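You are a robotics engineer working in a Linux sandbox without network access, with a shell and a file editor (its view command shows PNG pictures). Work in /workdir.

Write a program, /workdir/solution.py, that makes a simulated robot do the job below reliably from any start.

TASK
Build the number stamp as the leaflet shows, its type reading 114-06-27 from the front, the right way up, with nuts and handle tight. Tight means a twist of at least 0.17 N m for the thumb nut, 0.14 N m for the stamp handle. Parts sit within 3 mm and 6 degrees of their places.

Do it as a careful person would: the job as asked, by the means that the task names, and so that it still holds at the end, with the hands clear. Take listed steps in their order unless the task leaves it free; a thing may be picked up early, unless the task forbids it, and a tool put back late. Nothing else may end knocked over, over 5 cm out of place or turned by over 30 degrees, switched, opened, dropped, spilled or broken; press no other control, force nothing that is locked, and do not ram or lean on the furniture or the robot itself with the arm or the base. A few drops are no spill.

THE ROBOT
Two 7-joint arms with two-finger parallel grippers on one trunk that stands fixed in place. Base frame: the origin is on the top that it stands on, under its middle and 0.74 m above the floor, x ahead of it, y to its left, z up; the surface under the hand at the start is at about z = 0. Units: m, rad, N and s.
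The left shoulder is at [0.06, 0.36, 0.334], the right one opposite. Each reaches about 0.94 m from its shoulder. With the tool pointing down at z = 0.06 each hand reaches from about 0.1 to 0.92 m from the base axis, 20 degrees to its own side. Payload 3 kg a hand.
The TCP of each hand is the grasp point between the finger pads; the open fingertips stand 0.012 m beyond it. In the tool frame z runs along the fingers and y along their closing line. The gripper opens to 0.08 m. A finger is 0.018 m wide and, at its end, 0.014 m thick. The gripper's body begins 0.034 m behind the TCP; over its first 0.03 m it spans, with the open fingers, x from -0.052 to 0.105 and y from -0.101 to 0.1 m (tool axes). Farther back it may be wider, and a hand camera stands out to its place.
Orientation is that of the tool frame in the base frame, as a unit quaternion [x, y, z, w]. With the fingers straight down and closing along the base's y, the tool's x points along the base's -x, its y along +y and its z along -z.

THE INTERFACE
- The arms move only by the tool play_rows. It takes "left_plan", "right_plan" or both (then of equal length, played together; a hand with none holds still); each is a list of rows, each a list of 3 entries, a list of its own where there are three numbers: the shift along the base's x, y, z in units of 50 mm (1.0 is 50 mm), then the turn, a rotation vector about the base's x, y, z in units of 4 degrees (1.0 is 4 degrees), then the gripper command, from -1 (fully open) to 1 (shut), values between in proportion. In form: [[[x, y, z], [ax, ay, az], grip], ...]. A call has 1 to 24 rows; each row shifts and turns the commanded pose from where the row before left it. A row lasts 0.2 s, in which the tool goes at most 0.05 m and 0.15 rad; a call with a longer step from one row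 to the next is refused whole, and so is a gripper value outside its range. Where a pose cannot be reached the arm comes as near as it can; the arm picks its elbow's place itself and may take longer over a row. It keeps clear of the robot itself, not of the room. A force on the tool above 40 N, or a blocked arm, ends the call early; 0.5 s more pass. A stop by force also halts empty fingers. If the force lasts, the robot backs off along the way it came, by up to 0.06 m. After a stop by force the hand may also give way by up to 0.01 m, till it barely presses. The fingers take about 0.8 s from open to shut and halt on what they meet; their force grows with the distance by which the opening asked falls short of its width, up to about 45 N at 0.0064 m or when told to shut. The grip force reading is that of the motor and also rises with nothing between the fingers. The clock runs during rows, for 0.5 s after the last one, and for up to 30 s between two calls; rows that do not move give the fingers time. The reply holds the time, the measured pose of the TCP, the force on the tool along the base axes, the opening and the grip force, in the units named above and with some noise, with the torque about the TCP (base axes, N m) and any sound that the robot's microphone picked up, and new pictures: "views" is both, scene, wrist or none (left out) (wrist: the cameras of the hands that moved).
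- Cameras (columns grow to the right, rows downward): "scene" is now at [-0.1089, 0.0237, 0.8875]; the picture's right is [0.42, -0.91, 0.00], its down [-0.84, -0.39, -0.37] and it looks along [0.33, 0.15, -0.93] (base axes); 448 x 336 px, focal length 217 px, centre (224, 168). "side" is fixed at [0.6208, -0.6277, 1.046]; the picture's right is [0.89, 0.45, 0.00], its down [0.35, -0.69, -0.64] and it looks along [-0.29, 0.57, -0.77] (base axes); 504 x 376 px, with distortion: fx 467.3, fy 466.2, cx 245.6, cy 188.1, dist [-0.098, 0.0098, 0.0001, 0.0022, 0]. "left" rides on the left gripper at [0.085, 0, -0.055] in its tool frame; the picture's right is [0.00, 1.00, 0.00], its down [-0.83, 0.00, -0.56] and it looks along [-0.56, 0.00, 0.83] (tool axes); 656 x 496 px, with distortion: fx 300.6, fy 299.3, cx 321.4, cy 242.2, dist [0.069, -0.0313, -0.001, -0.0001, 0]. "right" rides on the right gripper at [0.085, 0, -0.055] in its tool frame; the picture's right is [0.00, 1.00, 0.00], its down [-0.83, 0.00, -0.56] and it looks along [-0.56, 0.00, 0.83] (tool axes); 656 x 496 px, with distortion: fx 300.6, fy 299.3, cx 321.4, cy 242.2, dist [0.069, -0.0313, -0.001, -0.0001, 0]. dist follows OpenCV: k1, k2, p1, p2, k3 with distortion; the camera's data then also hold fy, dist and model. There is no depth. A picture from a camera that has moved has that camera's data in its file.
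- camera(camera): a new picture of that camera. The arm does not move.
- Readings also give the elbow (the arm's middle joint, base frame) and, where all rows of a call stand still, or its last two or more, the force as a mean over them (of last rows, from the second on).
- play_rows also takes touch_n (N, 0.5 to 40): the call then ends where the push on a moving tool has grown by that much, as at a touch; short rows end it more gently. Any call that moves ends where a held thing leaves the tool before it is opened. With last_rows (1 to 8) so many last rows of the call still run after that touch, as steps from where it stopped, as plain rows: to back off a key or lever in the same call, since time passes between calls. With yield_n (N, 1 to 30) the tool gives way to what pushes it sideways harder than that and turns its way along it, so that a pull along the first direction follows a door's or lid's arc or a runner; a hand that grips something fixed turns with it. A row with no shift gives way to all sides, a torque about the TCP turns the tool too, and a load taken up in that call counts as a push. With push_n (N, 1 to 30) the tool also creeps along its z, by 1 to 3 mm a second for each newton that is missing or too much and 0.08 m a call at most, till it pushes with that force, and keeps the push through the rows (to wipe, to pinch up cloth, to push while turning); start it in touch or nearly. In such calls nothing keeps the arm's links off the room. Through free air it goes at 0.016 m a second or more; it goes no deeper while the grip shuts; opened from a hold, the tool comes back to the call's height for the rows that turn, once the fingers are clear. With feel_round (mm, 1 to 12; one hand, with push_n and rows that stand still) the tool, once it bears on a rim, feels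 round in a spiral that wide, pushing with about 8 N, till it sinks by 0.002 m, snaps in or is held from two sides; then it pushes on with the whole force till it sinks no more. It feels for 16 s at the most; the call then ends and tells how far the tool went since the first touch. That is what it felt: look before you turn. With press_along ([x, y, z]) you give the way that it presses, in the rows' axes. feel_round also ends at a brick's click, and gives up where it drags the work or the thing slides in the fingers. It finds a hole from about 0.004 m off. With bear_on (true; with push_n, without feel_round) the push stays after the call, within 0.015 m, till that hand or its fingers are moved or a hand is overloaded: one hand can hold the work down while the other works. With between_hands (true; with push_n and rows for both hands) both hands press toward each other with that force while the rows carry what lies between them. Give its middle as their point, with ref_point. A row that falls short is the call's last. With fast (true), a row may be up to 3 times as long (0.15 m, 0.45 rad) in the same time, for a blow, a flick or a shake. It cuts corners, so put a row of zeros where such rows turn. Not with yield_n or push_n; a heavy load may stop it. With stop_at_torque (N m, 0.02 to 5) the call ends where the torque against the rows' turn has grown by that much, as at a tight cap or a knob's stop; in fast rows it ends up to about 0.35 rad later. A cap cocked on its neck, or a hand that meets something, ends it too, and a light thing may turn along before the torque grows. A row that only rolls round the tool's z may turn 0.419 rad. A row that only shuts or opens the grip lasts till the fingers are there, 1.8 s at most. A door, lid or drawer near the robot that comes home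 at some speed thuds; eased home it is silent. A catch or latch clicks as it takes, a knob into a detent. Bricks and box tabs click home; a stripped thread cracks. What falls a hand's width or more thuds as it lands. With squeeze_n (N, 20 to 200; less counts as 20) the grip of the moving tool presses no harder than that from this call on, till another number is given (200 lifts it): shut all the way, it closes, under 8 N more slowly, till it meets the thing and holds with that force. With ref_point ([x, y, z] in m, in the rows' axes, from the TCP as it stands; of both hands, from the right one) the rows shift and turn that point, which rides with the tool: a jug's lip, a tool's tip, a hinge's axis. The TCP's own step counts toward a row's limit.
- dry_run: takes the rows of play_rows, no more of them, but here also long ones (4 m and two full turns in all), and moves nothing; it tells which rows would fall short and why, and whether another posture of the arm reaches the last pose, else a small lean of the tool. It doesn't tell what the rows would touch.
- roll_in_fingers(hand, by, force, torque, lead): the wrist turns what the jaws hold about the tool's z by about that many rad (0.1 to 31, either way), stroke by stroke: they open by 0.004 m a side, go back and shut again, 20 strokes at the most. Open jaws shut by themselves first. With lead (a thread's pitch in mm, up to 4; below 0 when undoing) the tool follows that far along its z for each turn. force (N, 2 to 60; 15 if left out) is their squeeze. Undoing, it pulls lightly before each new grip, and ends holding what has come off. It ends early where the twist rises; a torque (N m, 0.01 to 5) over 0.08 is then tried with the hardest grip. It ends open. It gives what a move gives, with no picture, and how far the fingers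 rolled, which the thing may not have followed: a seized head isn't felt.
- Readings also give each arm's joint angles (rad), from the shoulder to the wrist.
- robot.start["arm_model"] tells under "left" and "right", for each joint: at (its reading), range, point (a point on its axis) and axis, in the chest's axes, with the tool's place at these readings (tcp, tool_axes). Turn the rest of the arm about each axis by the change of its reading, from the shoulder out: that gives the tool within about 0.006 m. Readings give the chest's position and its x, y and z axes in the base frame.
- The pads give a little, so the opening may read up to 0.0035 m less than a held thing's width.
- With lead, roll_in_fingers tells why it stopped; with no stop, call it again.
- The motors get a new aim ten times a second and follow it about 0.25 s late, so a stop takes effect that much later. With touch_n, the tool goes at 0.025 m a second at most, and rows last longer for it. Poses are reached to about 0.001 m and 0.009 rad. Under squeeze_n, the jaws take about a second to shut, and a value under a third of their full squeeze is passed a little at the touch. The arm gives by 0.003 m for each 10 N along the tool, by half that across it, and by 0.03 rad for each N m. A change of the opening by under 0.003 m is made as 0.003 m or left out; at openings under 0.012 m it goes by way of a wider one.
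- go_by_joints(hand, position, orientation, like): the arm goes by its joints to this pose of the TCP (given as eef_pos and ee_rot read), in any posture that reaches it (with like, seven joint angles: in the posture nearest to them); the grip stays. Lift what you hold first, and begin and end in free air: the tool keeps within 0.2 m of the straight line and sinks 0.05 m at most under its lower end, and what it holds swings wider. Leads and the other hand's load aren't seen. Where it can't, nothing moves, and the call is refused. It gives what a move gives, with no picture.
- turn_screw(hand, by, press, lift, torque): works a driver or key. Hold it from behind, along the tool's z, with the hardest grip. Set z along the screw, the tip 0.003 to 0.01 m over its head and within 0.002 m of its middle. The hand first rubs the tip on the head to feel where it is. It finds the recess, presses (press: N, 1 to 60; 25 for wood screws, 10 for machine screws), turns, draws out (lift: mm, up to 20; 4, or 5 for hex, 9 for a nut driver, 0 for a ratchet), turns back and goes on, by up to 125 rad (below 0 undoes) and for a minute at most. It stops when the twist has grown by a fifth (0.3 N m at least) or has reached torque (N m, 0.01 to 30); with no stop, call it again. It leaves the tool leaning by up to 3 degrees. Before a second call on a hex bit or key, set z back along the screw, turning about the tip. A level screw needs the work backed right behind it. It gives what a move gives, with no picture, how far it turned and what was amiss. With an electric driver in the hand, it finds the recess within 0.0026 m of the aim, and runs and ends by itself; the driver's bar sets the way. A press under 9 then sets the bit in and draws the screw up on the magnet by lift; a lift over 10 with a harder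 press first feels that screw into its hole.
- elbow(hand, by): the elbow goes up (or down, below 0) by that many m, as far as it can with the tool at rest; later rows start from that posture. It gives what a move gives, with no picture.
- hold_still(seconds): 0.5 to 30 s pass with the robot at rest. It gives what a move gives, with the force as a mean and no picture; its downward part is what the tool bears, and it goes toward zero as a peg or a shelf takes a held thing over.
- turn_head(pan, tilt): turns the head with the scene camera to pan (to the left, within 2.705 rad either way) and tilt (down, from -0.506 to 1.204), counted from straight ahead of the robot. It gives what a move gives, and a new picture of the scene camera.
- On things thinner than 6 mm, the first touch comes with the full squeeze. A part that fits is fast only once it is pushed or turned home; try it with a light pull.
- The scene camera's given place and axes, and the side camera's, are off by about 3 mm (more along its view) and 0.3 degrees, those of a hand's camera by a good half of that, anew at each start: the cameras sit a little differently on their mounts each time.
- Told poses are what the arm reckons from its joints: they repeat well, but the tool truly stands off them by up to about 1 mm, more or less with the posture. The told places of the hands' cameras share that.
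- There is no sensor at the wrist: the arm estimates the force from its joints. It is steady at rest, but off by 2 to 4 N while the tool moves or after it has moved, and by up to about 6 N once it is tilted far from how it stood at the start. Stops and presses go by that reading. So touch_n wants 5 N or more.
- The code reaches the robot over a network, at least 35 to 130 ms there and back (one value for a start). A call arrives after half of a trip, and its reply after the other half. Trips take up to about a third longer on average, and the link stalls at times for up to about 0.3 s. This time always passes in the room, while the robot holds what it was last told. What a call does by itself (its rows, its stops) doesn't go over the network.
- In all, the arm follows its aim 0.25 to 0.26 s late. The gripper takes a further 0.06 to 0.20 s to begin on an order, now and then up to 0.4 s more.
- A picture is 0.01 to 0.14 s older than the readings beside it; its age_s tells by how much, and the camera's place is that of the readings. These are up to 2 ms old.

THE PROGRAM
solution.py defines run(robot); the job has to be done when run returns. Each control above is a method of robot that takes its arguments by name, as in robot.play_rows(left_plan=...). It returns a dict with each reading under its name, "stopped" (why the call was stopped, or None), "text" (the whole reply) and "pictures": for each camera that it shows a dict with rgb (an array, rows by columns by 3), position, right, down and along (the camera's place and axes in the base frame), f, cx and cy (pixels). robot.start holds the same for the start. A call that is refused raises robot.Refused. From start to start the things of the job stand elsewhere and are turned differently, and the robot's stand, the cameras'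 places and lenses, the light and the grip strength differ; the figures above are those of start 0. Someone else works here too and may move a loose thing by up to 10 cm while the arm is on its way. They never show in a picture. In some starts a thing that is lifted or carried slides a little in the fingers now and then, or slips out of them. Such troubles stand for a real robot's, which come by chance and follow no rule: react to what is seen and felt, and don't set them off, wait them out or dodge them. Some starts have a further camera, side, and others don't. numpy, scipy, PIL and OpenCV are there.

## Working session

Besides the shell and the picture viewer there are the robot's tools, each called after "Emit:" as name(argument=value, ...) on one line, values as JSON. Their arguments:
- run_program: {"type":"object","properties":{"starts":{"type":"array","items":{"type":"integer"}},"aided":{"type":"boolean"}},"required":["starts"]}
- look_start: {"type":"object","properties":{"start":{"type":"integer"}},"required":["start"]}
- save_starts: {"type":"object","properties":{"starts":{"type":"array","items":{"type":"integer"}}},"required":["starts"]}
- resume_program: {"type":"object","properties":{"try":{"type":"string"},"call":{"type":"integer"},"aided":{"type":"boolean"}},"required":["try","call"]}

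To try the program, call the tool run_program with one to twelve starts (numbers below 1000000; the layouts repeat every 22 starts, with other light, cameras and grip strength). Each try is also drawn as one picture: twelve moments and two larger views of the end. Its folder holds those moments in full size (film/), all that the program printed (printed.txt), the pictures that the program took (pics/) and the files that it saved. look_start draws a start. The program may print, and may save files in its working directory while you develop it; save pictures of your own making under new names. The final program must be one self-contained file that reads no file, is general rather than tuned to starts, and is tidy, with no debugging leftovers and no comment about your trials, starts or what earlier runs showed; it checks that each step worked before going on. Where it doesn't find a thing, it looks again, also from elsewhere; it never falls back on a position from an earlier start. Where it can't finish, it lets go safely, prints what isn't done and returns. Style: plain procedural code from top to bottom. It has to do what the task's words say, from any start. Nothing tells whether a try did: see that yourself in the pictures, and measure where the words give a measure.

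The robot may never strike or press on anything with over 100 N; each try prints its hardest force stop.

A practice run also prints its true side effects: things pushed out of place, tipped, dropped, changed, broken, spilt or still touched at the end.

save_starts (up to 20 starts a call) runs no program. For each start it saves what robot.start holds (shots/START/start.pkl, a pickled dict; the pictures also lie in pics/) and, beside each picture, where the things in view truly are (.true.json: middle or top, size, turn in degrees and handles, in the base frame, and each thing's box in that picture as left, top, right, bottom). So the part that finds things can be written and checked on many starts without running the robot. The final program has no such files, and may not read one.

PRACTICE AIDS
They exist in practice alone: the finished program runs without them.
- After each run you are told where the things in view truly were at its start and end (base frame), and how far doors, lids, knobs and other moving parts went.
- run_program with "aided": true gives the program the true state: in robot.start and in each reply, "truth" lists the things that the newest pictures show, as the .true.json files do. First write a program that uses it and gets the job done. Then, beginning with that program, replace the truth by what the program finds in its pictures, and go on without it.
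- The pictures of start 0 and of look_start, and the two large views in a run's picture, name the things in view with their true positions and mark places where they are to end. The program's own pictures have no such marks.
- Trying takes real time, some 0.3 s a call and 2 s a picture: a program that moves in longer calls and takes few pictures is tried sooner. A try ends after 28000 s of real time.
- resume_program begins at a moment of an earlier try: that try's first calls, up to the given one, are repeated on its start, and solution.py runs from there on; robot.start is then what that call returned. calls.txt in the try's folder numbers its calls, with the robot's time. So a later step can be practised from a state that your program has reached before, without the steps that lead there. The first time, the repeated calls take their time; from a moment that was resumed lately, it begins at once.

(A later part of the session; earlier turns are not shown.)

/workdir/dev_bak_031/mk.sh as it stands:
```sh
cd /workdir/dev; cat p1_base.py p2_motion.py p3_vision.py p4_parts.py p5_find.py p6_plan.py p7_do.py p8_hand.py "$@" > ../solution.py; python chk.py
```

View /tmp/a.png

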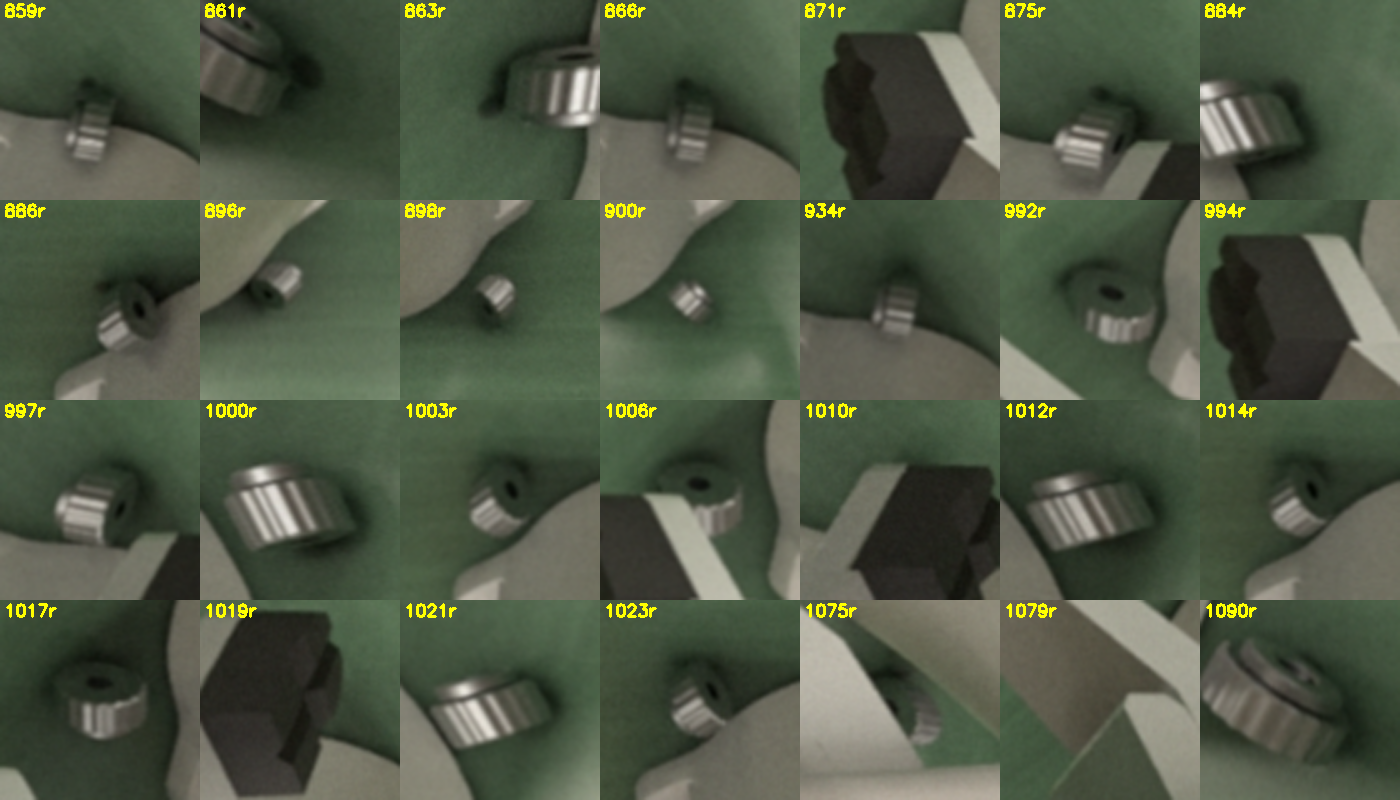

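```bash
cd /workdir/dev; ls -t | head -60; cat p3_vision.py; cat dbg.py; cat mk.sh; ls ../runs/059_start215/pics | tail -130 | grep png | tr '\n' ' '
```

```text
solution_clean_v2.py
bak3
bak2
bak1
p2_motion.py
p8_hand.py
dbg.py
p7_do.py
p5b_hunt.py
x16.py
t82.py
p1_base.py
t83.py
p6_plan.py
t81.py
t80.py
solution_clean_v1.py
final.py
p9_job.py
ed3.py
x15.py
ed2.py
ed1.py
t74.py
t73.py
t75.py
t72.py
x14.py
t71.py
ed.py
t70.py
t69.py
p4_parts.py
p5_find.py
t68.py
s.sh
t67.py
t66.py
x13.py
t65.py
t64.py
t56.py
t63.py
t62.py
t61.py
t60.py
t58.py
t59.py
t57.py
t.sh
p3_vision.py
t55.py
t54.py
t53.py
tr.sh
x12.py
t52.py
t51.py
t50.py
t49.py


# ---------------------------------------------------------------- pictures

CAMERA = np.array([[0, -0.8264, -0.5631, 85], [1, 0, 0, 0], [0, -0.5631, 0.8264, -55], [0, 0, 0, 1]])


def make_view(hand, picture, tool, gap, arms):
    """A picture with its camera's pose and a mask of the pixels that the robot itself leaves free."""
    axes = np.array([picture["right"], picture["down"], picture["along"]]).T
    tool = tool.copy()
    tool[:3, :3] = Rotation.from_matrix(axes @ CAMERA[:3, :3].T).as_matrix()
    view = {"hand": hand, "tool": tool, "gap": gap, "eye": tool @ state["mount"][hand] @ CAMERA,
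            "image": cv2.GaussianBlur(np.asarray(picture["rgb"], np.float32), (0, 0), 0.6),
            "focal": np.array([picture["f"], picture.get("fy", picture["f"])]),
            "centre": np.array([picture["cx"], picture["cy"]]), "dist": picture.get("dist", np.zeros(5)),
            "held": {name: tool @ in_hand for name, in_hand in filter(None, [state["held"].get(hand)])}}
    free = np.zeros(view["image"].shape[:2], np.uint8)
    free[4:-4, 4:-4] = 1
    outlines = []
    for s in (1, -1):
        pad = corners(boxes((-8, 9, s * (gap / 2 + 0.3), s * (gap / 2 + 14.5), -7, 9)))[0]
        neck = corners(boxes((-10, 10, s * (gap / 2 + 8), s * (gap / 2 + 16), -6.5, -5)))[0]
        root = corners(boxes((-13, 13, s * (gap / 2 + 8), s * (gap / 2 + 28), -45, -25)))[0]
        outlines += [carry(tool, pad), carry(tool, np.vstack([neck, root]))]
    round_about = np.array([d for d in itertools.product((-1, 0, 1), repeat=3) if any(d)], float)
    round_about /= norm(round_about, axis=1, keepdims=True)
    own = arm_balls(hand, arms[hand])[np.r_[LINK <= 3, True, True]]
    for *centre, radius in np.vstack([MAST, own, arm_balls(OTHER[hand], arms[OTHER[hand]])]):
        if carry(inv(view["eye"]), centre)[2] > radius + 20:
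            outlines.append(centre + radius * round_about)
    for outline in outlines:
        cv2.fillConvexPoly(free, cv2.convexHull(np.round(project(view, outline)).astype(np.int32)), 0)
    view["free"] = cv2.erode(free, np.ones((3, 3), np.uint8))
    return view


def look(hand):
    picture = state["robot"].camera(camera=hand)["pictures"][hand]
    return make_view(hand, picture, tool_pose(hand), opening(hand), {h: joints(h) for h in OTHER})


def project(view, points):
    seen = carry(inv(view["eye"]), points)
    x, y = np.moveaxis(seen[..., :2] / np.maximum(seen[..., 2:], 1), -1, 0)
    k1, k2, p1, p2 = view["dist"][:4]
    r = np.minimum(x * x + y * y, 2.4)
    bend = 1 + k1 * r + k2 * r * r
    u, v = x * bend + p2 * (r + 2 * x * x) + 2 * p1 * x * y, y * bend + p1 * (r + 2 * y * y) + 2 * p2 * x * y
    pixels = np.stack([u, v], -1) * view["focal"] + view["centre"]
    return np.where(seen[..., 2:] > 15, np.clip(pixels, -9000, 9000), -9000)


def sample(image, pixels, way=cv2.INTER_LINEAR):
    grid = pixels.reshape(len(pixels), -1, 2).astype(np.float32)
    return cv2.remap(image, grid[..., 0], grid[..., 1], way).reshape(pixels.shape[:-1] + image.shape[2:])


def is_free(view, pixels):
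    return sample(view["free"], pixels, cv2.INTER_NEAREST) > 0 if pixels.size else np.zeros(pixels.shape[:-1], bool)


def entries(starts, ends, solids, inset=0.0):
    """For each box, the share of the way from each start to its end at which the box is met; above 1 where it isn't."""
    half = norm(solids[:, :3, :3], axis=1)[:, None]
    axes = solids[:, :3, :3] / half
    start, way = (starts - solids[:, None, :3, 3]) @ axes, (ends - starts) @ axes + 1e-9
    near, far = (inset - half - start) / way, (half - inset - start) / way
    enter = np.maximum(np.minimum(near, far).max(2), 0)
    return np.where(enter < np.maximum(near, far).min(2), enter, np.inf)


def covered(points, eye, solids):
    """Whether a box stands between each point and the eye."""
    return (entries(points, eye, solids, 0.2) < 1).any(0)


def line(start, end, spacing=3.0):
    """Points along an edge, each with the edge's direction."""
    start, way = np.array(start, float), np.subtract(end, start)
    count = max(2, int(norm(way) / spacing))
    return np.c_[start + np.outer((np.arange(count) + 1) / (count + 1), way), np.tile(way / norm(way), (count, 1))]


def rectangle(x0, x1, y0, y1, z, spacing=3.0):
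    ends = [(x0, y0, z), (x1, y0, z), (x1, y1, z), (x0, y1, z)]
    return np.vstack([line(ends[k - 1], ends[k], spacing) for k in range(4)])


def ring(x, z, radius, count):
    a = np.arange(count) * 2 * np.pi / count
    return np.c_[x + radius * np.cos(a), radius * np.sin(a), z + 0 * a, -np.sin(a), np.cos(a), 0 * a]


def edge_profiles(view, T, edges, reach):
    """For each edge point: its pixel, its normal, the colour steps across it and how it moves with the pose."""
    def pixels_at(pose, shift=0.0):
        return project(view, carry(pose, edges[:, :3] + shift * edges[:, 3:]))
    pixels = pixels_at(T)
    along = pixels_at(T, 0.1) - pixels
    along /= norm(along, axis=1, keepdims=True) + 1e-9
    normal = along[:, ::-1] * [-1, 1]
    across = np.arange(-reach - 1, reach + 1.01, 0.5)
    grid = (pixels[:, None, None] + across[:, None, None] * normal[:, None, None]
            + np.array([-1.5, 0, 1.5])[:, None] * along[:, None, None])
    colours = 16 * np.sqrt(np.maximum(sample(view["image"], grid, cv2.INTER_CUBIC).mean(2), 0) + 10)
    steps = norm(colours[:, 2:] - colours[:, :-2], axis=2)
    steps *= is_free(view, grid[:, 1:-1, 1])
    motion = np.stack([((pixels_at(T @ nudge(1e-3 * unit)) - pixels) * normal).sum(1) * 1e3 for unit in np.eye(6)], 1)
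    return steps, motion


def gather(views, T, edges_of, reach):
    found = [edge_profiles(view, T, edges, reach) for view in views for edges in [edges_of(view, T)] if len(edges)]
    return [np.concatenate(part) for part in zip(*found)] if found else (np.zeros((0, int(4 * reach) + 3)), np.zeros((0, 6)))


def search(views, T, edges_of, play):
    """The pose within the play (rows of steps in the part's axes) whose edges meet most colour steps."""
    _, motion = gather(views, T, edges_of, 1)
    if len(motion) < 8:
        return T
    widths = np.percentile(np.abs(motion @ play.T), 90, axis=0)
    reach = int(min(widths.sum() + 3, 70))
    steps, motion = gather(views, T, edges_of, reach)
    steps = steps / (steps + 6)
    steps = cv2.GaussianBlur(steps, (0, 1), 1.2) - cv2.GaussianBlur(steps, (0, 1), 6)
    pick = np.linspace(0, len(steps) - 1, min(len(steps), 500)).astype(int)
    grain = max(1.5, (np.prod(2 * widths + 1) / 12000) ** (1 / len(play)))
    shares = np.array(list(itertools.product(*[np.linspace(-1, 1, 2 * int(np.ceil(w / grain)) + 1) for w in widths])))
    index = np.clip(np.rint(2 * (shares @ play @ motion[pick].T + reach) + 1), 0, steps.shape[1] - 1).astype(int)
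    score = steps[pick, index].sum(1) * (1 - 0.08 * (shares ** 2).mean(1))
    return T @ nudge(shares[score.argmax()] @ play)


def refine(views, T, edges_of, play):
    """Draws the edges onto the nearest colour steps. Gives the pose and the share of edge points that found one."""
    moved, met = np.zeros(len(play)), 0.0
    for reach in (4, 3, 2, 2):
        steps, motion = gather(views, T, edges_of, reach)
        if len(steps) < 8:
            return T, 0.0
        across = np.arange(-reach, reach + 0.01, 0.5)
        peaks = np.where((steps[:, 1:-1] >= steps[:, :-2]) & (steps[:, 1:-1] > steps[:, 2:]), steps[:, 1:-1], 0)
        best = (peaks * np.exp(-(across / reach) ** 2)).argmax(1)
        before, top, after = (steps[np.arange(len(steps)), best + k] for k in range(3))
        offset = across[best] + 0.25 * (before - after) / np.minimum(before - 2 * top + after, -1e-6)
        strength = np.where(peaks.max(1) > 2.5, np.minimum(top / 10, 1), 0)
        offset = np.clip(offset, -reach, reach)
        J, step = motion @ play.T, np.zeros(len(play))
        for _ in range(8):
            weight = strength / (1 + ((offset - J @ step) / (0.3 * reach)) ** 2)
            step = np.linalg.solve(J.T @ (weight[:, None] * J) + 2 * np.eye(len(play)), J.T @ (weight * offset) - 2 * moved)
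        T, moved = T @ nudge(step @ play), moved + step
        met = np.mean(np.minimum(2 * strength, 1) * (np.abs(offset - J @ step) < 0.9))
    return T, met


import pickle, time, os
np.set_printoptions(precision=2, suppress=True, linewidth=250)
def trace(*a):
    open('trace.txt', 'a').write('[%d %.0f] ' % (state.get('calls', 0), state['reading']['clock']) + ' '.join(str(round(x, 2) if isinstance(x, float) else x) for x in a) + '\n')
class Counted:
    def __init__(s, r): s.r = r; s.Refused = r.Refused; s.start = r.start
    def __getattr__(s, n):
        def f(**k):
            out = getattr(s.r, n)(**k)
            state['calls'] = state.get('calls', 0) + 1
            if out.get('truth'): state['truth'] = out['truth']
            if out.get('stopped'): trace('STOP', n, out['stopped'])
            if 'stops so far' in out['text']:
                line = [l for l in out['text'].split('\n') if 'stops so far' in l][0]
                if line != state.get('stopline'):
                    import traceback
                    state['stopline'] = line
                    trace('FORCESTOP', n, line, [f.name for f in traceback.extract_stack()[-8:-1]], [(h, out[h + '_eef_pos']) for h in OTHER])
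            return out
        return f
_look = look
def look(hand):
    v = _look(hand); state['n'] = state.get('n', 0) + 1; v['n'] = state['n']
    pickle.dump(({**v, 'image': np.clip(v['image'] + .5, 0, 255).astype(np.uint8), 'truth': state.get('truth')}, dict(state['places'])), open('v%03d.pkl' % state['n'], 'wb'))
    return v
_fit = fit
def fit(name, views, T, *a, **k):
    U, met = _fit(name, views, T, *a, **k)
    if state.get('logfits'):
        d = difference(T, U); trace('  fit', name, [v.get('n') for v in views], 'at', U[:3, 3], 'moved', d[0], np.degrees(d[1]), 'met', float(met))
        pickle.dump((name, [v.get('n') for v in views], U), open('fits.pkl', 'ab'))
    return U, met
def checkpoint(tag):
    trace('CHECKPOINT', tag); pickle.dump({k: v for k, v in state.items() if k not in ('robot', 'reading')}, open(f'state_{tag}.pkl', 'wb'))
def begin(robot, file=None):
    state.update(robot=Counted(robot), reading=robot.start, places={}, held={}, missing={}, signs={}, calibrated=set(), grip={h: -1.0 for h in OTHER}, parked={h: None for h in OTHER}, mount={h: np.eye(4) for h in OTHER})
    state['taken'] = set(); state['built'] = {}; state['misses'] = []
    if file: state.update(pickle.load(open(file, 'rb')))
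def force(hand): return np.array(state['reading'][hand + '_contact_force'])
def tell(tag, hand):
    r = state['reading']; trace(tag, tool_pose(hand)[:3, 3], 'F', force(hand), 'M', r[hand + '_moment'], 'open', opening(hand), 'grip', r[hand + '_grasp_force'], '|', ' / '.join(l for l in r['text'].split('\n') if not l.startswith(('left_', 'right_', 'chest', 'head', 'clock', 'truth')))[:420])

MIDDLE = {'type': (0, 0, 18), 'nut': (0, 0, 7.5), 'handle': (0, 0, 18), 'cover': (0, 0, 7.5), 'frame': (0, -7, 23)}
def truth_of(name, T):
    c = carry(T, MIDDLE[kind(name)]); ts = [t for t in state.get('truth') or [] if kind(name) in t['name']]
    return min(ts, key=lambda t: norm(np.array(t['centre']) * 1000 - c), default=None), c
def held_truth(hand, view, met):
    name, in_hand = state['held'][hand]; T = view['tool'] @ in_hand; t, c = truth_of(name, T)
    if t:
        e = (np.array(t['centre']) * 1000 - c) @ view['tool'][:3, :3]
        if np.abs(e).max() > 1.3 or t['tilt'] > 2 or met < 0.45 or state.get('verbose'): trace('HELD', view.get('n'), name, 'true-believed', e.round(1), 'true in tool', carry(inv(view['tool']), np.array(t['centre']) * 1000).round(1), 'tilt', t['tilt'], 'believed', round(np.degrees(lean_of(T)), 1), 'met', float(met))
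def st(tag, hand, name, goal):
    t, c = truth_of(name, goal); r = state['reading']; t = t or dict(centre='', yaw='', tilt='')
    trace(tag, (tool_pose(hand)[:3, 3] - goal[:3, 3]).round(1), 'lean %.1f' % np.degrees(lean_of(tool_pose(hand) @ DOWN)), 'Fz', force(hand)[2], 'Mz', r[hand + '_moment'][2], 'op %.1f' % opening(hand), 'g', r[hand + '_grasp_force'], '|', t['centre'], t['yaw'], t['tilt'], [l for l in r['text'].split('\n') if 'sound' in l or 'short' in l or 'reach' in l or 'heard' in l])
def true_near(name, T):
    t, c = truth_of(name, T)
    return t and ((np.array(t['centre']) * 1000).round(), t['tilt'])
_travel, _rise = travel, rise
def let_slip(hand):
    """practice only: opens the fingers on the way, to try the recovery"""
    name, in_hand = state['held'][hand]; rng = state['rng']; g = 1 - (opening(hand) + 8) / 40; v = list(rng.normal(0, 0.15, 2)) + [0.1]
    w = list(rng.normal(0, 0.5, 3)); state['slips'].remove(name if name in state['slips'] else kind(name)); state['held'].pop(hand)
    state['missing'][name] = tool_pose(hand) @ in_hand; trace('LOST (let slip)', name, state['missing'][name][:3, 3])
    call('play_rows', **{hand + '_plan': [[v, w, 1]] * 2 + [[v, w, g]] * 3}); state['grip'][hand] = g; stand(hand, 6)
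def travel(hand, goal):
    if hand in state['held'] and (state['held'][hand][0] in state.get('slips', ()) or kind(state['held'][hand][0]) in state.get('slips', ())) and state['rng'].uniform() < state.get('p', 0.7):
        route = free_route(hand, goal, []); u = state['rng'].uniform(-0.3, 1.2)
        if route is not None:
            if u > 1: _travel(hand, goal)
            elif u > 0: swing(hand, joints(hand) + u * (route[0] - joints(hand)))
            if hand in state['held']: let_slip(hand)
            return False
    return _travel(hand, goal)
cd /workdir/dev; cat p1_base.py p2_motion.py p3_vision.py p4_parts.py p5_find.py p5b_hunt.py p6_plan.py p7_do.py p8_hand.py "$@" > ../solution.py; python chk.py
731_right.png 734_right.png 737_right.png 832_right.png 839_left.png 843_left.png 848_left.png 855_right.png 857_right.png 859_right.png 861_right.png 863_right.png 866_right.png 869_right.png 871_right.png 875_right.png 884_right.png 886_right.png 888_right.png 890_right.png 892_right.png 894_right.png 896_right.png 898_right.png 900_right.png 904_left.png 906_left.png 908_left.png 910_left.png 913_left.png 916_left.png 919_left.png 921_left.png 924_left.png 926_left.png 930_right.png 932_right.png 934_right.png 936_right.png 938_right.png 940_right.png 942_right.png 945_right.png 949_left.png 951_left.png 953_left.png 955_left.png 957_left.png 959_left.png 961_left.png 964_left.png 966_left.png 968_left.png 970_left.png 972_left.png 974_left.png 976_left.png 979_left.png 981_left.png 983_left.png 985_left.png 990_right.png 992_right.png 994_right.png 997_right.png 
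```

```bash
cd /workdir; cat /tmp/seq.py; cat /tmp/c.py; awk 'NR>=835 && NR<=905' runs/059_start215/calls.txt | cut -c1-170
```

```text
import sys
ab={'play_rows':'p','go_by_joints':'J','camera':'C','dry_run':'d','roll_in_fingers':'R'}
L=[l.split() for l in open(sys.argv[1])]
t0=0;out=[];line=''
for l in L:
    t=float(l[1]); k=ab.get(l[3],l[3])
    if not line: line=f'{l[0]}@{t:.0f}: '
    line+= k+(f'{t-t0:.1f} ' if k in 'pJR' else ' ') if k!='d' else 'd'
    t0=t
    if k=='C' and len(line)>150 or len(line)>230: print(line); line=''
print(line)
import sys,cv2,numpy as np,glob
P=sys.argv[1]; out=sys.argv[2]; cols=int(sys.argv[3])
ims=[]
for n in sys.argv[4:]:
    f=glob.glob(f'{P}/{n}_*.png')[0]
    im=cv2.imread(f)[90:420,160:490]; im=cv2.resize(im,(300,300),interpolation=cv2.INTER_AREA)
    cv2.putText(im,f.split('/')[-1][:-4],(4,16),0,0.55,(0,255,255),2); ims.append(im)
while len(ims)%cols: ims.append(ims[0]*0)
cv2.imwrite(out,np.vstack([np.hstack(ims[i:i+cols]) for i in range(0,len(ims),cols)]))
835 1315.0 s camera
836 1318.8 s go_by_joints
837 1322.6 s go_by_joints
838 1325.2 s go_by_joints
839 1325.3 s camera
840 1328.3 s go_by_joints
841 1328.5 s camera
842 1332.2 s go_by_joints
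843 1332.3 s camera
844 1336.4 s go_by_joints
845 1336.6 s camera
846 1341.0 s go_by_joints
847 1341.1 s camera
848 1344.2 s go_by_joints
849 1344.4 s camera
850 1348.3 s go_by_joints
851 1348.5 s camera
852 1353.5 s go_by_joints
853 1353.6 s camera
854 1358.3 s go_by_joints
855 1360.8 s go_by_joints
856 1363.2 s go_by_joints
857 1363.3 s camera
858 1369.1 s go_by_joints
859 1369.2 s camera
860 1372.7 s go_by_joints
861 1372.9 s camera
862 1377.1 s go_by_joints
863 1377.2 s camera
864 1382.6 s go_by_joints
865 1382.7 s camera
866 1385.7 s go_by_joints
867 1385.8 s camera
868 1390.4 s go_by_joints
869 1390.5 s camera
870 1392.8 s go_by_joints
871 1395.2 s go_by_joints
872 1395.3 s camera
873 1400.2 s go_by_joints
874 1400.3 s camera
875 1403.9 s go_by_joints
876 1404.0 s camera
877 1411.3 s go_by_joints
878 1411.5 s camera
879 1414.4 s go_by_joints
880 1414.5 s camera
881 1419.9 s go_by_joints
882 1420.0 s camera
883 1424.2 s go_by_joints
884 1424.4 s camera
885 1429.1 s go_by_joints
886 1429.2 s camera
887 1432.4 s go_by_joints
888 1432.5 s camera
889 1437.9 s go_by_joints
890 1438.0 s camera
891 1442.3 s go_by_joints
892 1442.4 s camera
893 1447.3 s go_by_joints
894 1449.7 s go_by_joints
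895 1452.0 s go_by_joints
896 1452.1 s camera
897 1455.2 s go_by_joints
898 1455.3 s camera
899 1462.6 s go_by_joints
900 1462.8 s camera
901 1467.2 s go_by_joints
902 1472.0 s go_by_joints
903 1472.1 s camera
904 1476.7 s go_by_joints
905 1478.0 s go_by_joints
```

```bash
cd /workdir; python /tmp/seq.py runs/059_start215/calls.txt | awk -F@ '$1>=690' | cut -c1-260; cat dev/t82.py; cat dev/x16.py; ls runs/059_start215/pics | grep png | sort -n | tail -30 | tr '\n' ' '; cat runs/059_start215/pics/1090_right.json
```

```text
695@1053: dp3.8 p2.0 dp3.1 p0.8 p1.4 dp3.9 p2.0 dp3.0 p0.9 p1.2 dp3.2 p1.2 dp3.0 p0.8 p1.3 dp3.0 p1.3 dp3.1 p0.9 p1.2 dp3.1 p1.2 dp3.1 p0.8 p1.4 dp3.8 p1.8 dp3.0 p0.9 p1.2 dp3.1 p1.2 dp3.1 p0.8 p1.2 R12.6 p1.2 p1.1 C 
748@1144: p3.4 p0.8 J2.1 J4.2 J2.7 J1.7 C dp2.0 C p1.3 p1.0 p1.4 p1.3 C p1.7 J2.3 J2.1 J3.0 J2.5 p1.5 C J3.0 C J3.6 C J7.9 C J2.6 C J2.1 J2.3 C J3.6 J1.4 C 
784@1210: J7.1 C J4.5 J4.8 C J2.4 J2.0 J1.5 dp1.1 C J4.5 C J8.1 C J3.1 C J4.1 C J5.2 C J5.9 C J2.4 C J2.5 C J2.2 J2.8 p2.1 C J2.4 C J1.9 C J2.8 C J7.1 C 
823@1288: J2.7 J1.7 C J3.2 J3.1 C J2.9 C J5.0 J3.9 C J6.2 C J3.8 J3.8 J2.6 C J3.0 C J3.7 C J4.1 C J4.4 C J3.1 C J3.9 C J5.0 C J4.7 J2.5 J2.4 C J5.8 C J3.5 C 
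862@1377: J4.2 C J5.4 C J3.0 C J4.6 C J2.3 J2.4 C J4.9 C J3.6 C J7.3 C J2.9 C J5.4 C J4.2 C J4.7 C J3.2 C J5.4 C J4.3 C J4.9 J2.4 J2.3 C J3.1 C J7.3 C 
901@1467: J4.4 J4.8 C J4.6 J1.3 C J1.5 J4.7 C J6.5 J5.2 C J3.4 J5.5 C J1.9 C J3.8 C J6.3 J2.8 C J3.9 C J3.8 C J3.4 C J6.1 J2.6 J3.0 C J3.1 C J5.0 C J3.1 C 
939@1561: J5.8 C J4.7 C J4.8 C J3.0 C J5.7 C J4.7 C J4.7 C J3.1 C J5.7 C J4.5 C J6.0 J2.2 C J3.4 C J4.9 C J3.7 C J5.9 C J4.3 C J4.6 C J3.9 C J6.0 C J4.2 C 
980@1660: J5.9 C J3.1 C J5.4 C J4.2 C J6.0 C J3.1 C J4.4 C J2.7 C J2.4 J2.0 C J3.7 J1.3 C J4.8 C J1.7 J2.2 C J3.6 C J4.8 C J4.6 J3.3 J4.2 J2.2 C J3.8 J5.3 C 
1019@1745: J4.4 J2.0 C J2.7 J1.6 C J3.1 J3.0 C J3.1 C J6.3 dp1.8 dp1.5 dp1.4 dp1.4 dp1.4 dp1.0 ddJ4.0 C J3.9 C J5.3 C J2.0 J1.4 dp1.7 dp1.6 dp1.2 dp1.2 dp1.6 dp1.0 dp1.1 dp1.0 ddp0.8 dJ3.6 C 
1075@1821: J5.9 J1.6 J2.3 J3.2 J2.2 C J3.9 J5.2 C J3.5 C J3.4 J5.5 C J2.2 C J4.6 C J9.3 C J3.5 J5.5 C J2.3 C J3.1 J3.1 J2.7 J2.5 J1.4 dJ1.2 dddddp1.9 dJ2.0 J3.6 J4.1 C 
1118@1915: J7.1 J2.8 J2.5 C J4.1 C J4.4 J2.2 J1.7 dp2.2 C J4.0 C J3.9 C J4.0 dp2.2 dp1.4 dp1.2 dp1.0 dp1.1 dp0.8 dp0.8 dp0.8 dp0.8 dp1.0 dp0.8 dp0.8 dp0.8 dp0.8 J3.4 C 
1165@1976: J4.8 J3.1 C J5.0 J4.2 C J3.5 J5.5 C J4.7 C J5.1 J1.9 J1.4 dp1.4 C J3.9 C J4.0 C J2.9 J2.2 dp1.8 dp1.2 dp1.0 J1.3 dp1.2 C J3.6 J3.4 J3.7 J2.3 C 
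1203@2050: J3.8 C J3.7 J3.5 C J3.5 C J5.7 C J4.2 C J5.5 J3.0 J2.1 C J4.5 C J4.2 C J5.1 C J4.6 C J3.4 J5.6 C J4.6 J2.7 J2.2 J1.4 dJ1.3 dJ1.2 dJ3.7 J5.8 C 
1241@2140: J5.4 J2.8 J1.9 J1.4 dp3.5 dp0.8 ddJ2.3 C J7.0 J2.6 
import sys,pickle,time,glob,importlib
sys.path.insert(0,'/tmp')
import numpy as np
S=importlib.import_module(sys.argv[1]); globals().update(vars(S))
right=(lambda n,T,b: S.plan_tipping(n,T,b,free_spots(n)[:5]) or S.plan_turning(n,T,b,free_spots(n)[:5])) if hasattr(S,'plan_turning') else S.plan_tipping
dirs=sorted(glob.glob('/workdir/runs/052_start*'))
REST={'nut':90,'type':90,'handle':75}
for case in map(int,sys.argv[2:]):
    rng=np.random.default_rng(case); d=dirs[case%len(dirs)]; name=['nut 1','type 20','handle'][case//len(dirs)%3]
    state.clear(); state.update(pickle.load(open(d+('/state_frame.pkl' if 'type' in name else '/state_cover.pkl'),'rb')))
    state['places'].pop(name,None)
    while True:
        lean=np.radians(180 if rng.uniform()<0.25 and name!='type 20' else REST[kind(name)])
        T=laid(name,place(rng.uniform(200,450),rng.uniform(-350,350)),spin(2,rng.uniform(0,6.28))@spin(1,lean)@spin(2,rng.integers(4)*np.pi/2))
        if box_gap(T@shape(name)['solids'],obstacles(name))>18: break
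    t=time.process_time(); log=[]
    for step in range(6):
        state['places'][name]=T
        p=right(name,T,[])
        if not p: log.append('NONE'); break
        g=p['goal']; l=np.degrees(lean_of(g)); log.append(f"{l:.0f}/{p['cost']:.1f}")
        if l<40: break
        m=middle_of(name,g); head=np.arctan2(g[1,2],g[0,2]); turn=np.arctan2(g[2,1],-g[2,0]) if l<170 else 0
        T=laid(name,place(*m[:2]+rng.normal(0,2,2)),spin(2,head+rng.normal(0,0.08))@spin(1,np.radians(180 if l>170 else REST[kind(name)]))@spin(2,turn))
    else: log.append('LOOP')
    print(case,d[-3:],name,round(np.degrees(lean)),' '.join(log),f'{time.process_time()-t:.0f}s',flush=True)

def build():
    old = pickle.load(open('/workdir/runs/052_start155/state_cover.pkl', 'rb'))
    state.update({k: old[k] for k in ('places', 'signs', 'built', 'taken', 'bench')})
    del state['places']['nut 1']
    state['missing']['nut 1'] = place(400, -140); state['taken'].add('nut 1')
    state['parked'] = {'left': True, 'right': False}
    for name, x in (("nut 1", -STUD), ("nut 2", STUD)):
        if not deliver(name, "frame", round_seats(x, 45), 3, screw_home, plumb=True):
            return name
    if not deliver("handle", "frame", round_seats(0, 47.5), 3, screw_home, plumb=True):
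        return "handle"
1236_right.png 1265_right.png 1269_left.png 1271_left.png 1280_left.png 1282_left.png 1284_left.png 1345_left.png 1348_left.png 1351_left.png 1354_left.png 1356_left.png 1366_left.png 1368_left.png 1370_left.png 1391_left.png 1396_right.png 1398_right.png 1402_right.png 1404_right.png 1406_right.png 1408_right.png 1412_right.png 1414_right.png 1416_right.png 1418_right.png 1420_right.png 1423_right.png 1441_right.png 1461_left.png {"position": [0.1538, -0.139, 0.2065], "right": [-0.0013, 1.0, 0.0031], "down": [0.9112, -0.0001, 0.412], "along": [0.412, 0.0034, -0.9112], "f": 300.6, "cx": 321.4, "cy": 242.2, "fy": 299.3, "dist": [0.069, -0.0313, -0.001, -0.0001, 0], "model": "radial", "age_s": 0.027}
```

```bash
cd /workdir/dev; cat p4_parts.py
```

```text
# ---------------------------------------------------------------- the parts

STUD, PITCH = 100.0, 18.0
LONG, SCREWED = ("frame", "cover"), ("nut", "handle")
OVERTURNED = place(z=6) @ spin(0, np.pi)  # the cover's plate in the same place, with its stud on the other side
FINGER_EDGES = [((9.1, 1.5, 8.75), (9.3, 8.0, 8.7)), ((8.66, 9.35, 7.0), (8.72, 9.33, -7.5)),
                ((-7.45, 1.5, -6.45), (-7.68, 7.0, -6.48)), ((7.86, 7.94, -6.22), (-6.14, 7.92, -6.23)),
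                ((8.61, 14.38, 6.5), (8.68, 14.42, -5.5)), ((-9.4, 9.87, -9.6), (-10.11, 15.45, -19.28)),
                ((8.98, 17.26, -8.75), (9.73, 21.93, -16.93))]
BULB = [(8.6, 16), (11.9, 20), (14.3, 24.5), (14.75, 29), (14.4, 33), (12.5, 35.5), (10.6, 36)]


def turned(x, profile, count):
    """Rings (x, radius, z, normal) of the round surface that a smooth profile of (radius, z) sweeps."""
    curve = CubicSpline(np.arange(len(profile)), profile)
    along = np.linspace(0, len(profile) - 1, count)
    return np.c_[np.full(count, x), curve(along), curve(along, 1)[:, ::-1] * [1, -1]]


def silhouette(rings, eye):
    """The points, with directions, where the sight from an eye grazes a round surface."""
    x, radius, z, outward, upward = rings.T
    bearing, far = np.arctan2(eye[1], eye[0] - x), np.hypot(eye[1], eye[0] - x)
    cosine = (radius - upward * (eye[2] - z) / np.maximum(outward, 1e-6)) / np.maximum(far, 1e-6)
    found = []
    for s in (1, -1):
        a = bearing + s * np.arccos(np.clip(cosine, -1, 1))
        points = np.c_[x + radius * np.cos(a), radius * np.sin(a), z]
        ways = np.cross(eye - points, np.c_[outward * np.cos(a), outward * np.sin(a), upward])
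        found.append(np.c_[points, ways / norm(ways, axis=1, keepdims=True)][np.abs(cosine) < 1])
    return np.vstack(found)


def drums(*steps):
    """Boxes that together fill round bodies, each given as x, radius, z0, z1."""
    return np.concatenate([place(x) @ spin(2, np.arange(6) * np.pi / 6) @ boxes((-0.966 * r, 0.966 * r, -0.26 * r, 0.26 * r, z0, z1))
                           for x, r, z0, z1 in steps])


def outline(spans, edges, skin=(), **paint):
    """A part's boxes, its sharp edges, its round surfaces, and the boxes that show, by colour and all together."""
    paint = {colour: boxes(*spans) if solids is None else solids for colour, solids in paint.items()}
    return {"solids": boxes(*spans), "edges": np.vstack(edges), "skin": np.vstack([np.zeros((0, 5)), *skin]), "paint": paint,
            "screens": np.concatenate(list(paint.values()))}


def jig_shape():
    spans = [(-129.5, 129.5, -34, 34, 0, 13.8), (-118.5, 118.5, 16.9, 20.2, 0, 23.7), (-152, 152, -11.5, 11.5, 0, 4)]
    edges = [rectangle(-129.3, 129.3, -33.9, 33.9, 13.8, 4), rectangle(-129.5, 129.5, -34, 34, 0, 6)]
    for s in (1, -1):
        spans += [(s * 10.6, s * 118.5, -20.2, -16.9, 0, 23.7), (s * 115, s * 118.5, -20.2, 20.2, 0, 23.7),
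                  (s * 88, s * 115, -16.9, 16.9, 0, 16.8), (s * 137, s * 147, -5, 5, 0, 7)]
        edges += [line((s * 88.1, -16.9, 16.8), (s * 88.1, 16.9, 16.8)), line((s * 152, -11.5, 3), (s * 152, 11.5, 3))]
        edges += [line((s * 130, y, 3), (s * 152, y, 3)) for y in (-11.5, 11.5)]
        for x, y in ((118.5, 20.2), (115, 16.9)):
            edges += [line((0, y, 23.6), (s * x, y, 23.6), 4), line((s * 10.6, -y, 23.6), (s * x, -y, 23.6), 4),
                      line((s * x, -y, 23.6), (s * x, y, 23.6), 2)]
    return outline(spans, edges, slate=None)


def frame_shape():
    spans = [(-114, 114, -16, 16, 0, 14.8), (-9, 9, -30, -16, 0, 6)]
    edges = [rectangle(-114, 114, -16, 16, 14.7), rectangle(-114, 114, -16, 16, 0, 5), rectangle(-9, 9, -30, -15, 5.8, 2),
             rectangle(-9, 9, -30, -16, 0, 2)]
    edges += [rectangle(k * PITCH - x, k * PITCH + x, -y, y, z) for k in range(-4, 5) for x, y, z in ((7.5, 10.5, 14.7), (7.4, 7.2, 0))]
    skin, yellow, grey = [], spans[:1], []
    for x in (-STUD, STUD):
        spans += [(x - 7.3, x + 7.3, -7.3, 7.3, 0, 33.2), (x - 3, x + 3, -3, 3, 0, 46)]
        yellow.append((x - 5.3, x + 5.3, -5.3, 5.3, 1, 33.2))
        grey.append((x - 2.2, x + 2.2, -2.2, 2.2, 1, 45))
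        edges += [ring(x, 33.2, 7.2, 16), ring(x, 46, 2.1, 8)]
        skin += [turned(x, [(7.3, 17), (7.3, 32)], 7), turned(x, [(3, 35), (3, 44)], 6)]
    return outline(spans, edges, skin, yellow=boxes(*yellow), red=boxes(spans[1]), grey=boxes(*grey))


def type_shape():
    edges = [rectangle(-6.1, 6.1, -8.75, 8.75, 36, 1.2), rectangle(-7, 7, -10, 10, 4.9, 1.5), rectangle(-5, 5, -6, 6, 0, 2)]
    edges += [line((x, y, 5), (x, y, 35), 2.5) for x in (-6.9, 6.9) for y in (-9.9, 9.9)]
    return outline([(-7, 7, -10, 10, 0, 36)], edges, beech=boxes((-7, 7, -10, 10, 4.9, 36)), red=boxes((-5, 5, -6, 6, 0, 5)),
                   grey=boxes((-6, 6, -8.7, 8.7, 35, 36.1), (-6, 6, -10.1, -9, 19, 35)))


def cover_shape():
    edges = [rectangle(-114, 114, -15, 15, 5.5), rectangle(-114, 114, -15, 15, 0.5, 6), ring(0, 8.4, 6.4, 32),
             ring(-STUD, 5.5, 3.5, 16), ring(STUD, 5.5, 3.5, 16)]
    return outline([(-114, 114, -15, 15, 0, 5.5), (-6.5, 6.5, -6.5, 6.5, 0, 8.4), (-3, 3, -3, 3, 0, 15)], edges,
                   clear=boxes((-114, 114, -15, 15, 0.5, 5.5)))


def nut_shape():
    edges = [ring(0, 15, 10.6, 48), ring(0, 15, 3, 24), ring(0, 4.3, 11, 32), ring(0, 0, 8, 32), ring(0, 0, 3, 24)]
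    return outline([(-11.5, 11.5, -11.5, 11.5, 4, 15), (-8, 8, -8, 8, 0, 4)], edges,
                   [turned(0, [(11.4, 5), (11.4, 14)], 6), turned(0, [(8, 1), (8, 3)], 2)], grey=drums((0, 10.8, 4.3, 15), (0, 8, 0, 4.3)))


def handle_shape():
    return outline([(-9, 9, -9, 9, 0, 18), (-15, 15, -15, 15, 18, 36)], [ring(0, 0, 9, 32)],
                   [turned(0, BULB, 60), turned(0, [(9, 1), (9, 9)], 6)],
                   red=drums((0, 8.5, 0, 20), (0, 11.5, 20, 35), (0, 14, 24.5, 33)))


def leaflet_shape():
    board = place(y=-96.5) @ spin(0, -0.47) @ boxes((-210, 210, 0, 5, 0, 297))
    part = outline([(-210, 210, -96, 97, 0, 3), (-210, 210, -20, 97, 0, 150)], [line((-210, -96.5, 2), (210, -96.5, 2), 6)]
                   + [line((x, -96.5, 2), (x, 38, 265), 6) for x in (-210, 210)], grey=board)
    return {**part, "solids": np.concatenate([part["solids"], board])}


SHAPES = {
    "jig": jig_shape(), "frame": frame_shape(), "type": type_shape(), "cover": cover_shape(), "nut": nut_shape(),
    "handle": handle_shape(), "leaflet": leaflet_shape(),
    "rack": outline([(-90, 90, -80, 80, 0, 16)], [rectangle(-90, 90, -80, 80, 16, 5), rectangle(-90, 90, -80, 80, 0, 8)], oak=None),
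    "rest": outline([(-66, -54, -23, 23, 0, 12), (54, 66, -23, 23, 0, 12), (-54, 54, -5, 5, 0, 4)],
                    [rectangle(-66, -54, -23, 23, 12), rectangle(54, 66, -23, 23, 12), rectangle(-54, 54, -5, 5, 4)], oak=None),
}


def kind(name):
    return name.split()[0]


def shape(name):
    return SHAPES[kind(name)]


def edges_facing(name, eye):
    """The edges that a part shows to an eye, which is given in the part's axes."""
    edges = np.vstack([shape(name)["edges"], silhouette(shape(name)["skin"], eye)])
    if name == "handle" and norm(eye[:2]) < 0.3 * abs(eye[2] - 29):
        edges = np.vstack([edges, ring(0, 29, 14.75, 48)])
    edges = edges[~covered(edges[:, :3], eye, shape(name)["screens"])]
    if name == "cover" and eye[2] < 0:
        edges = np.vstack([edges, ring(0, 5.5, 6.4, 32), ring(-STUD, 0.5, 3.5, 16), ring(STUD, 0.5, 3.5, 16)])
    return edges


def edges_in_sight(name):
    """Gives the function that lists which of a part's edges a view shows when the part has a pose."""
    def edges_of(view, T):
        edges = edges_facing(name, carry(inv(T), view["eye"][:3, 3]))
        edges = edges[is_free(view, project(view, carry(T, edges[:, :3])))]
        others = [P @ shape(other)["screens"] for other, P in {**state["places"], **view["held"]}.items()
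                  if other != name and other != "cover" and norm(P[:3, 3] - T[:3, 3]) < 330]
        return edges[~covered(carry(T, edges[:, :3]), view["eye"][:3, 3], np.concatenate([boxes()] + others))]
    return edges_of


def play_about(T, pivot, sizes):
    """Steps of these sizes along and about a pivot pose's axes, written in the axes of the part at T."""
    local = inv(T) @ pivot
    shifts = np.c_[local[:3, :3].T, np.zeros((3, 3))]
    turns = np.c_[np.cross(local[:3, 3], local[:3, :3].T), local[:3, :3].T]
    return (np.vstack([shifts, turns]) * np.array(sizes)[:, None])[np.nonzero(sizes)]


def fit(name, views, T, wide, fine, pivot=None):
    """Fits a part to views: a search over the wide play, then a refinement within the fine one."""
    edges_of = edges_in_sight(name)
    if pivot is None:
        pivot = place(*T[:3, 3], yaw_of(T))
    if any(wide):
        T = search(views, T, edges_of, play_about(T, pivot, wide))
    return refine(views, T, edges_of, play_about(T, pivot, fine))


def finger_edges(view, _):
    half = [0, view["gap"] / 2, 0]
    return np.vstack([line(np.add(a, half) * [1, s, 1], np.add(b, half) * [1, s, 1], 1.2)
                      for s in (1, -1) for a, b in FINGER_EDGES])


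def camera_mount(views):
    """How the camera sits on its mount, found from where its own fingers show, and how well they fit."""
    bare = [{**view, "eye": CAMERA, "free": np.ones_like(view["free"])} for view in views]
    T = search(bare, np.eye(4), finger_edges, np.diag([4.5, 4.5, 5.5, 0, 0, 0])[:3])
    T, met = refine(bare, T, finger_edges, np.diag([2, 2, 2, 0.003, 0.003, 0.003]))
    return inv(T), met
```

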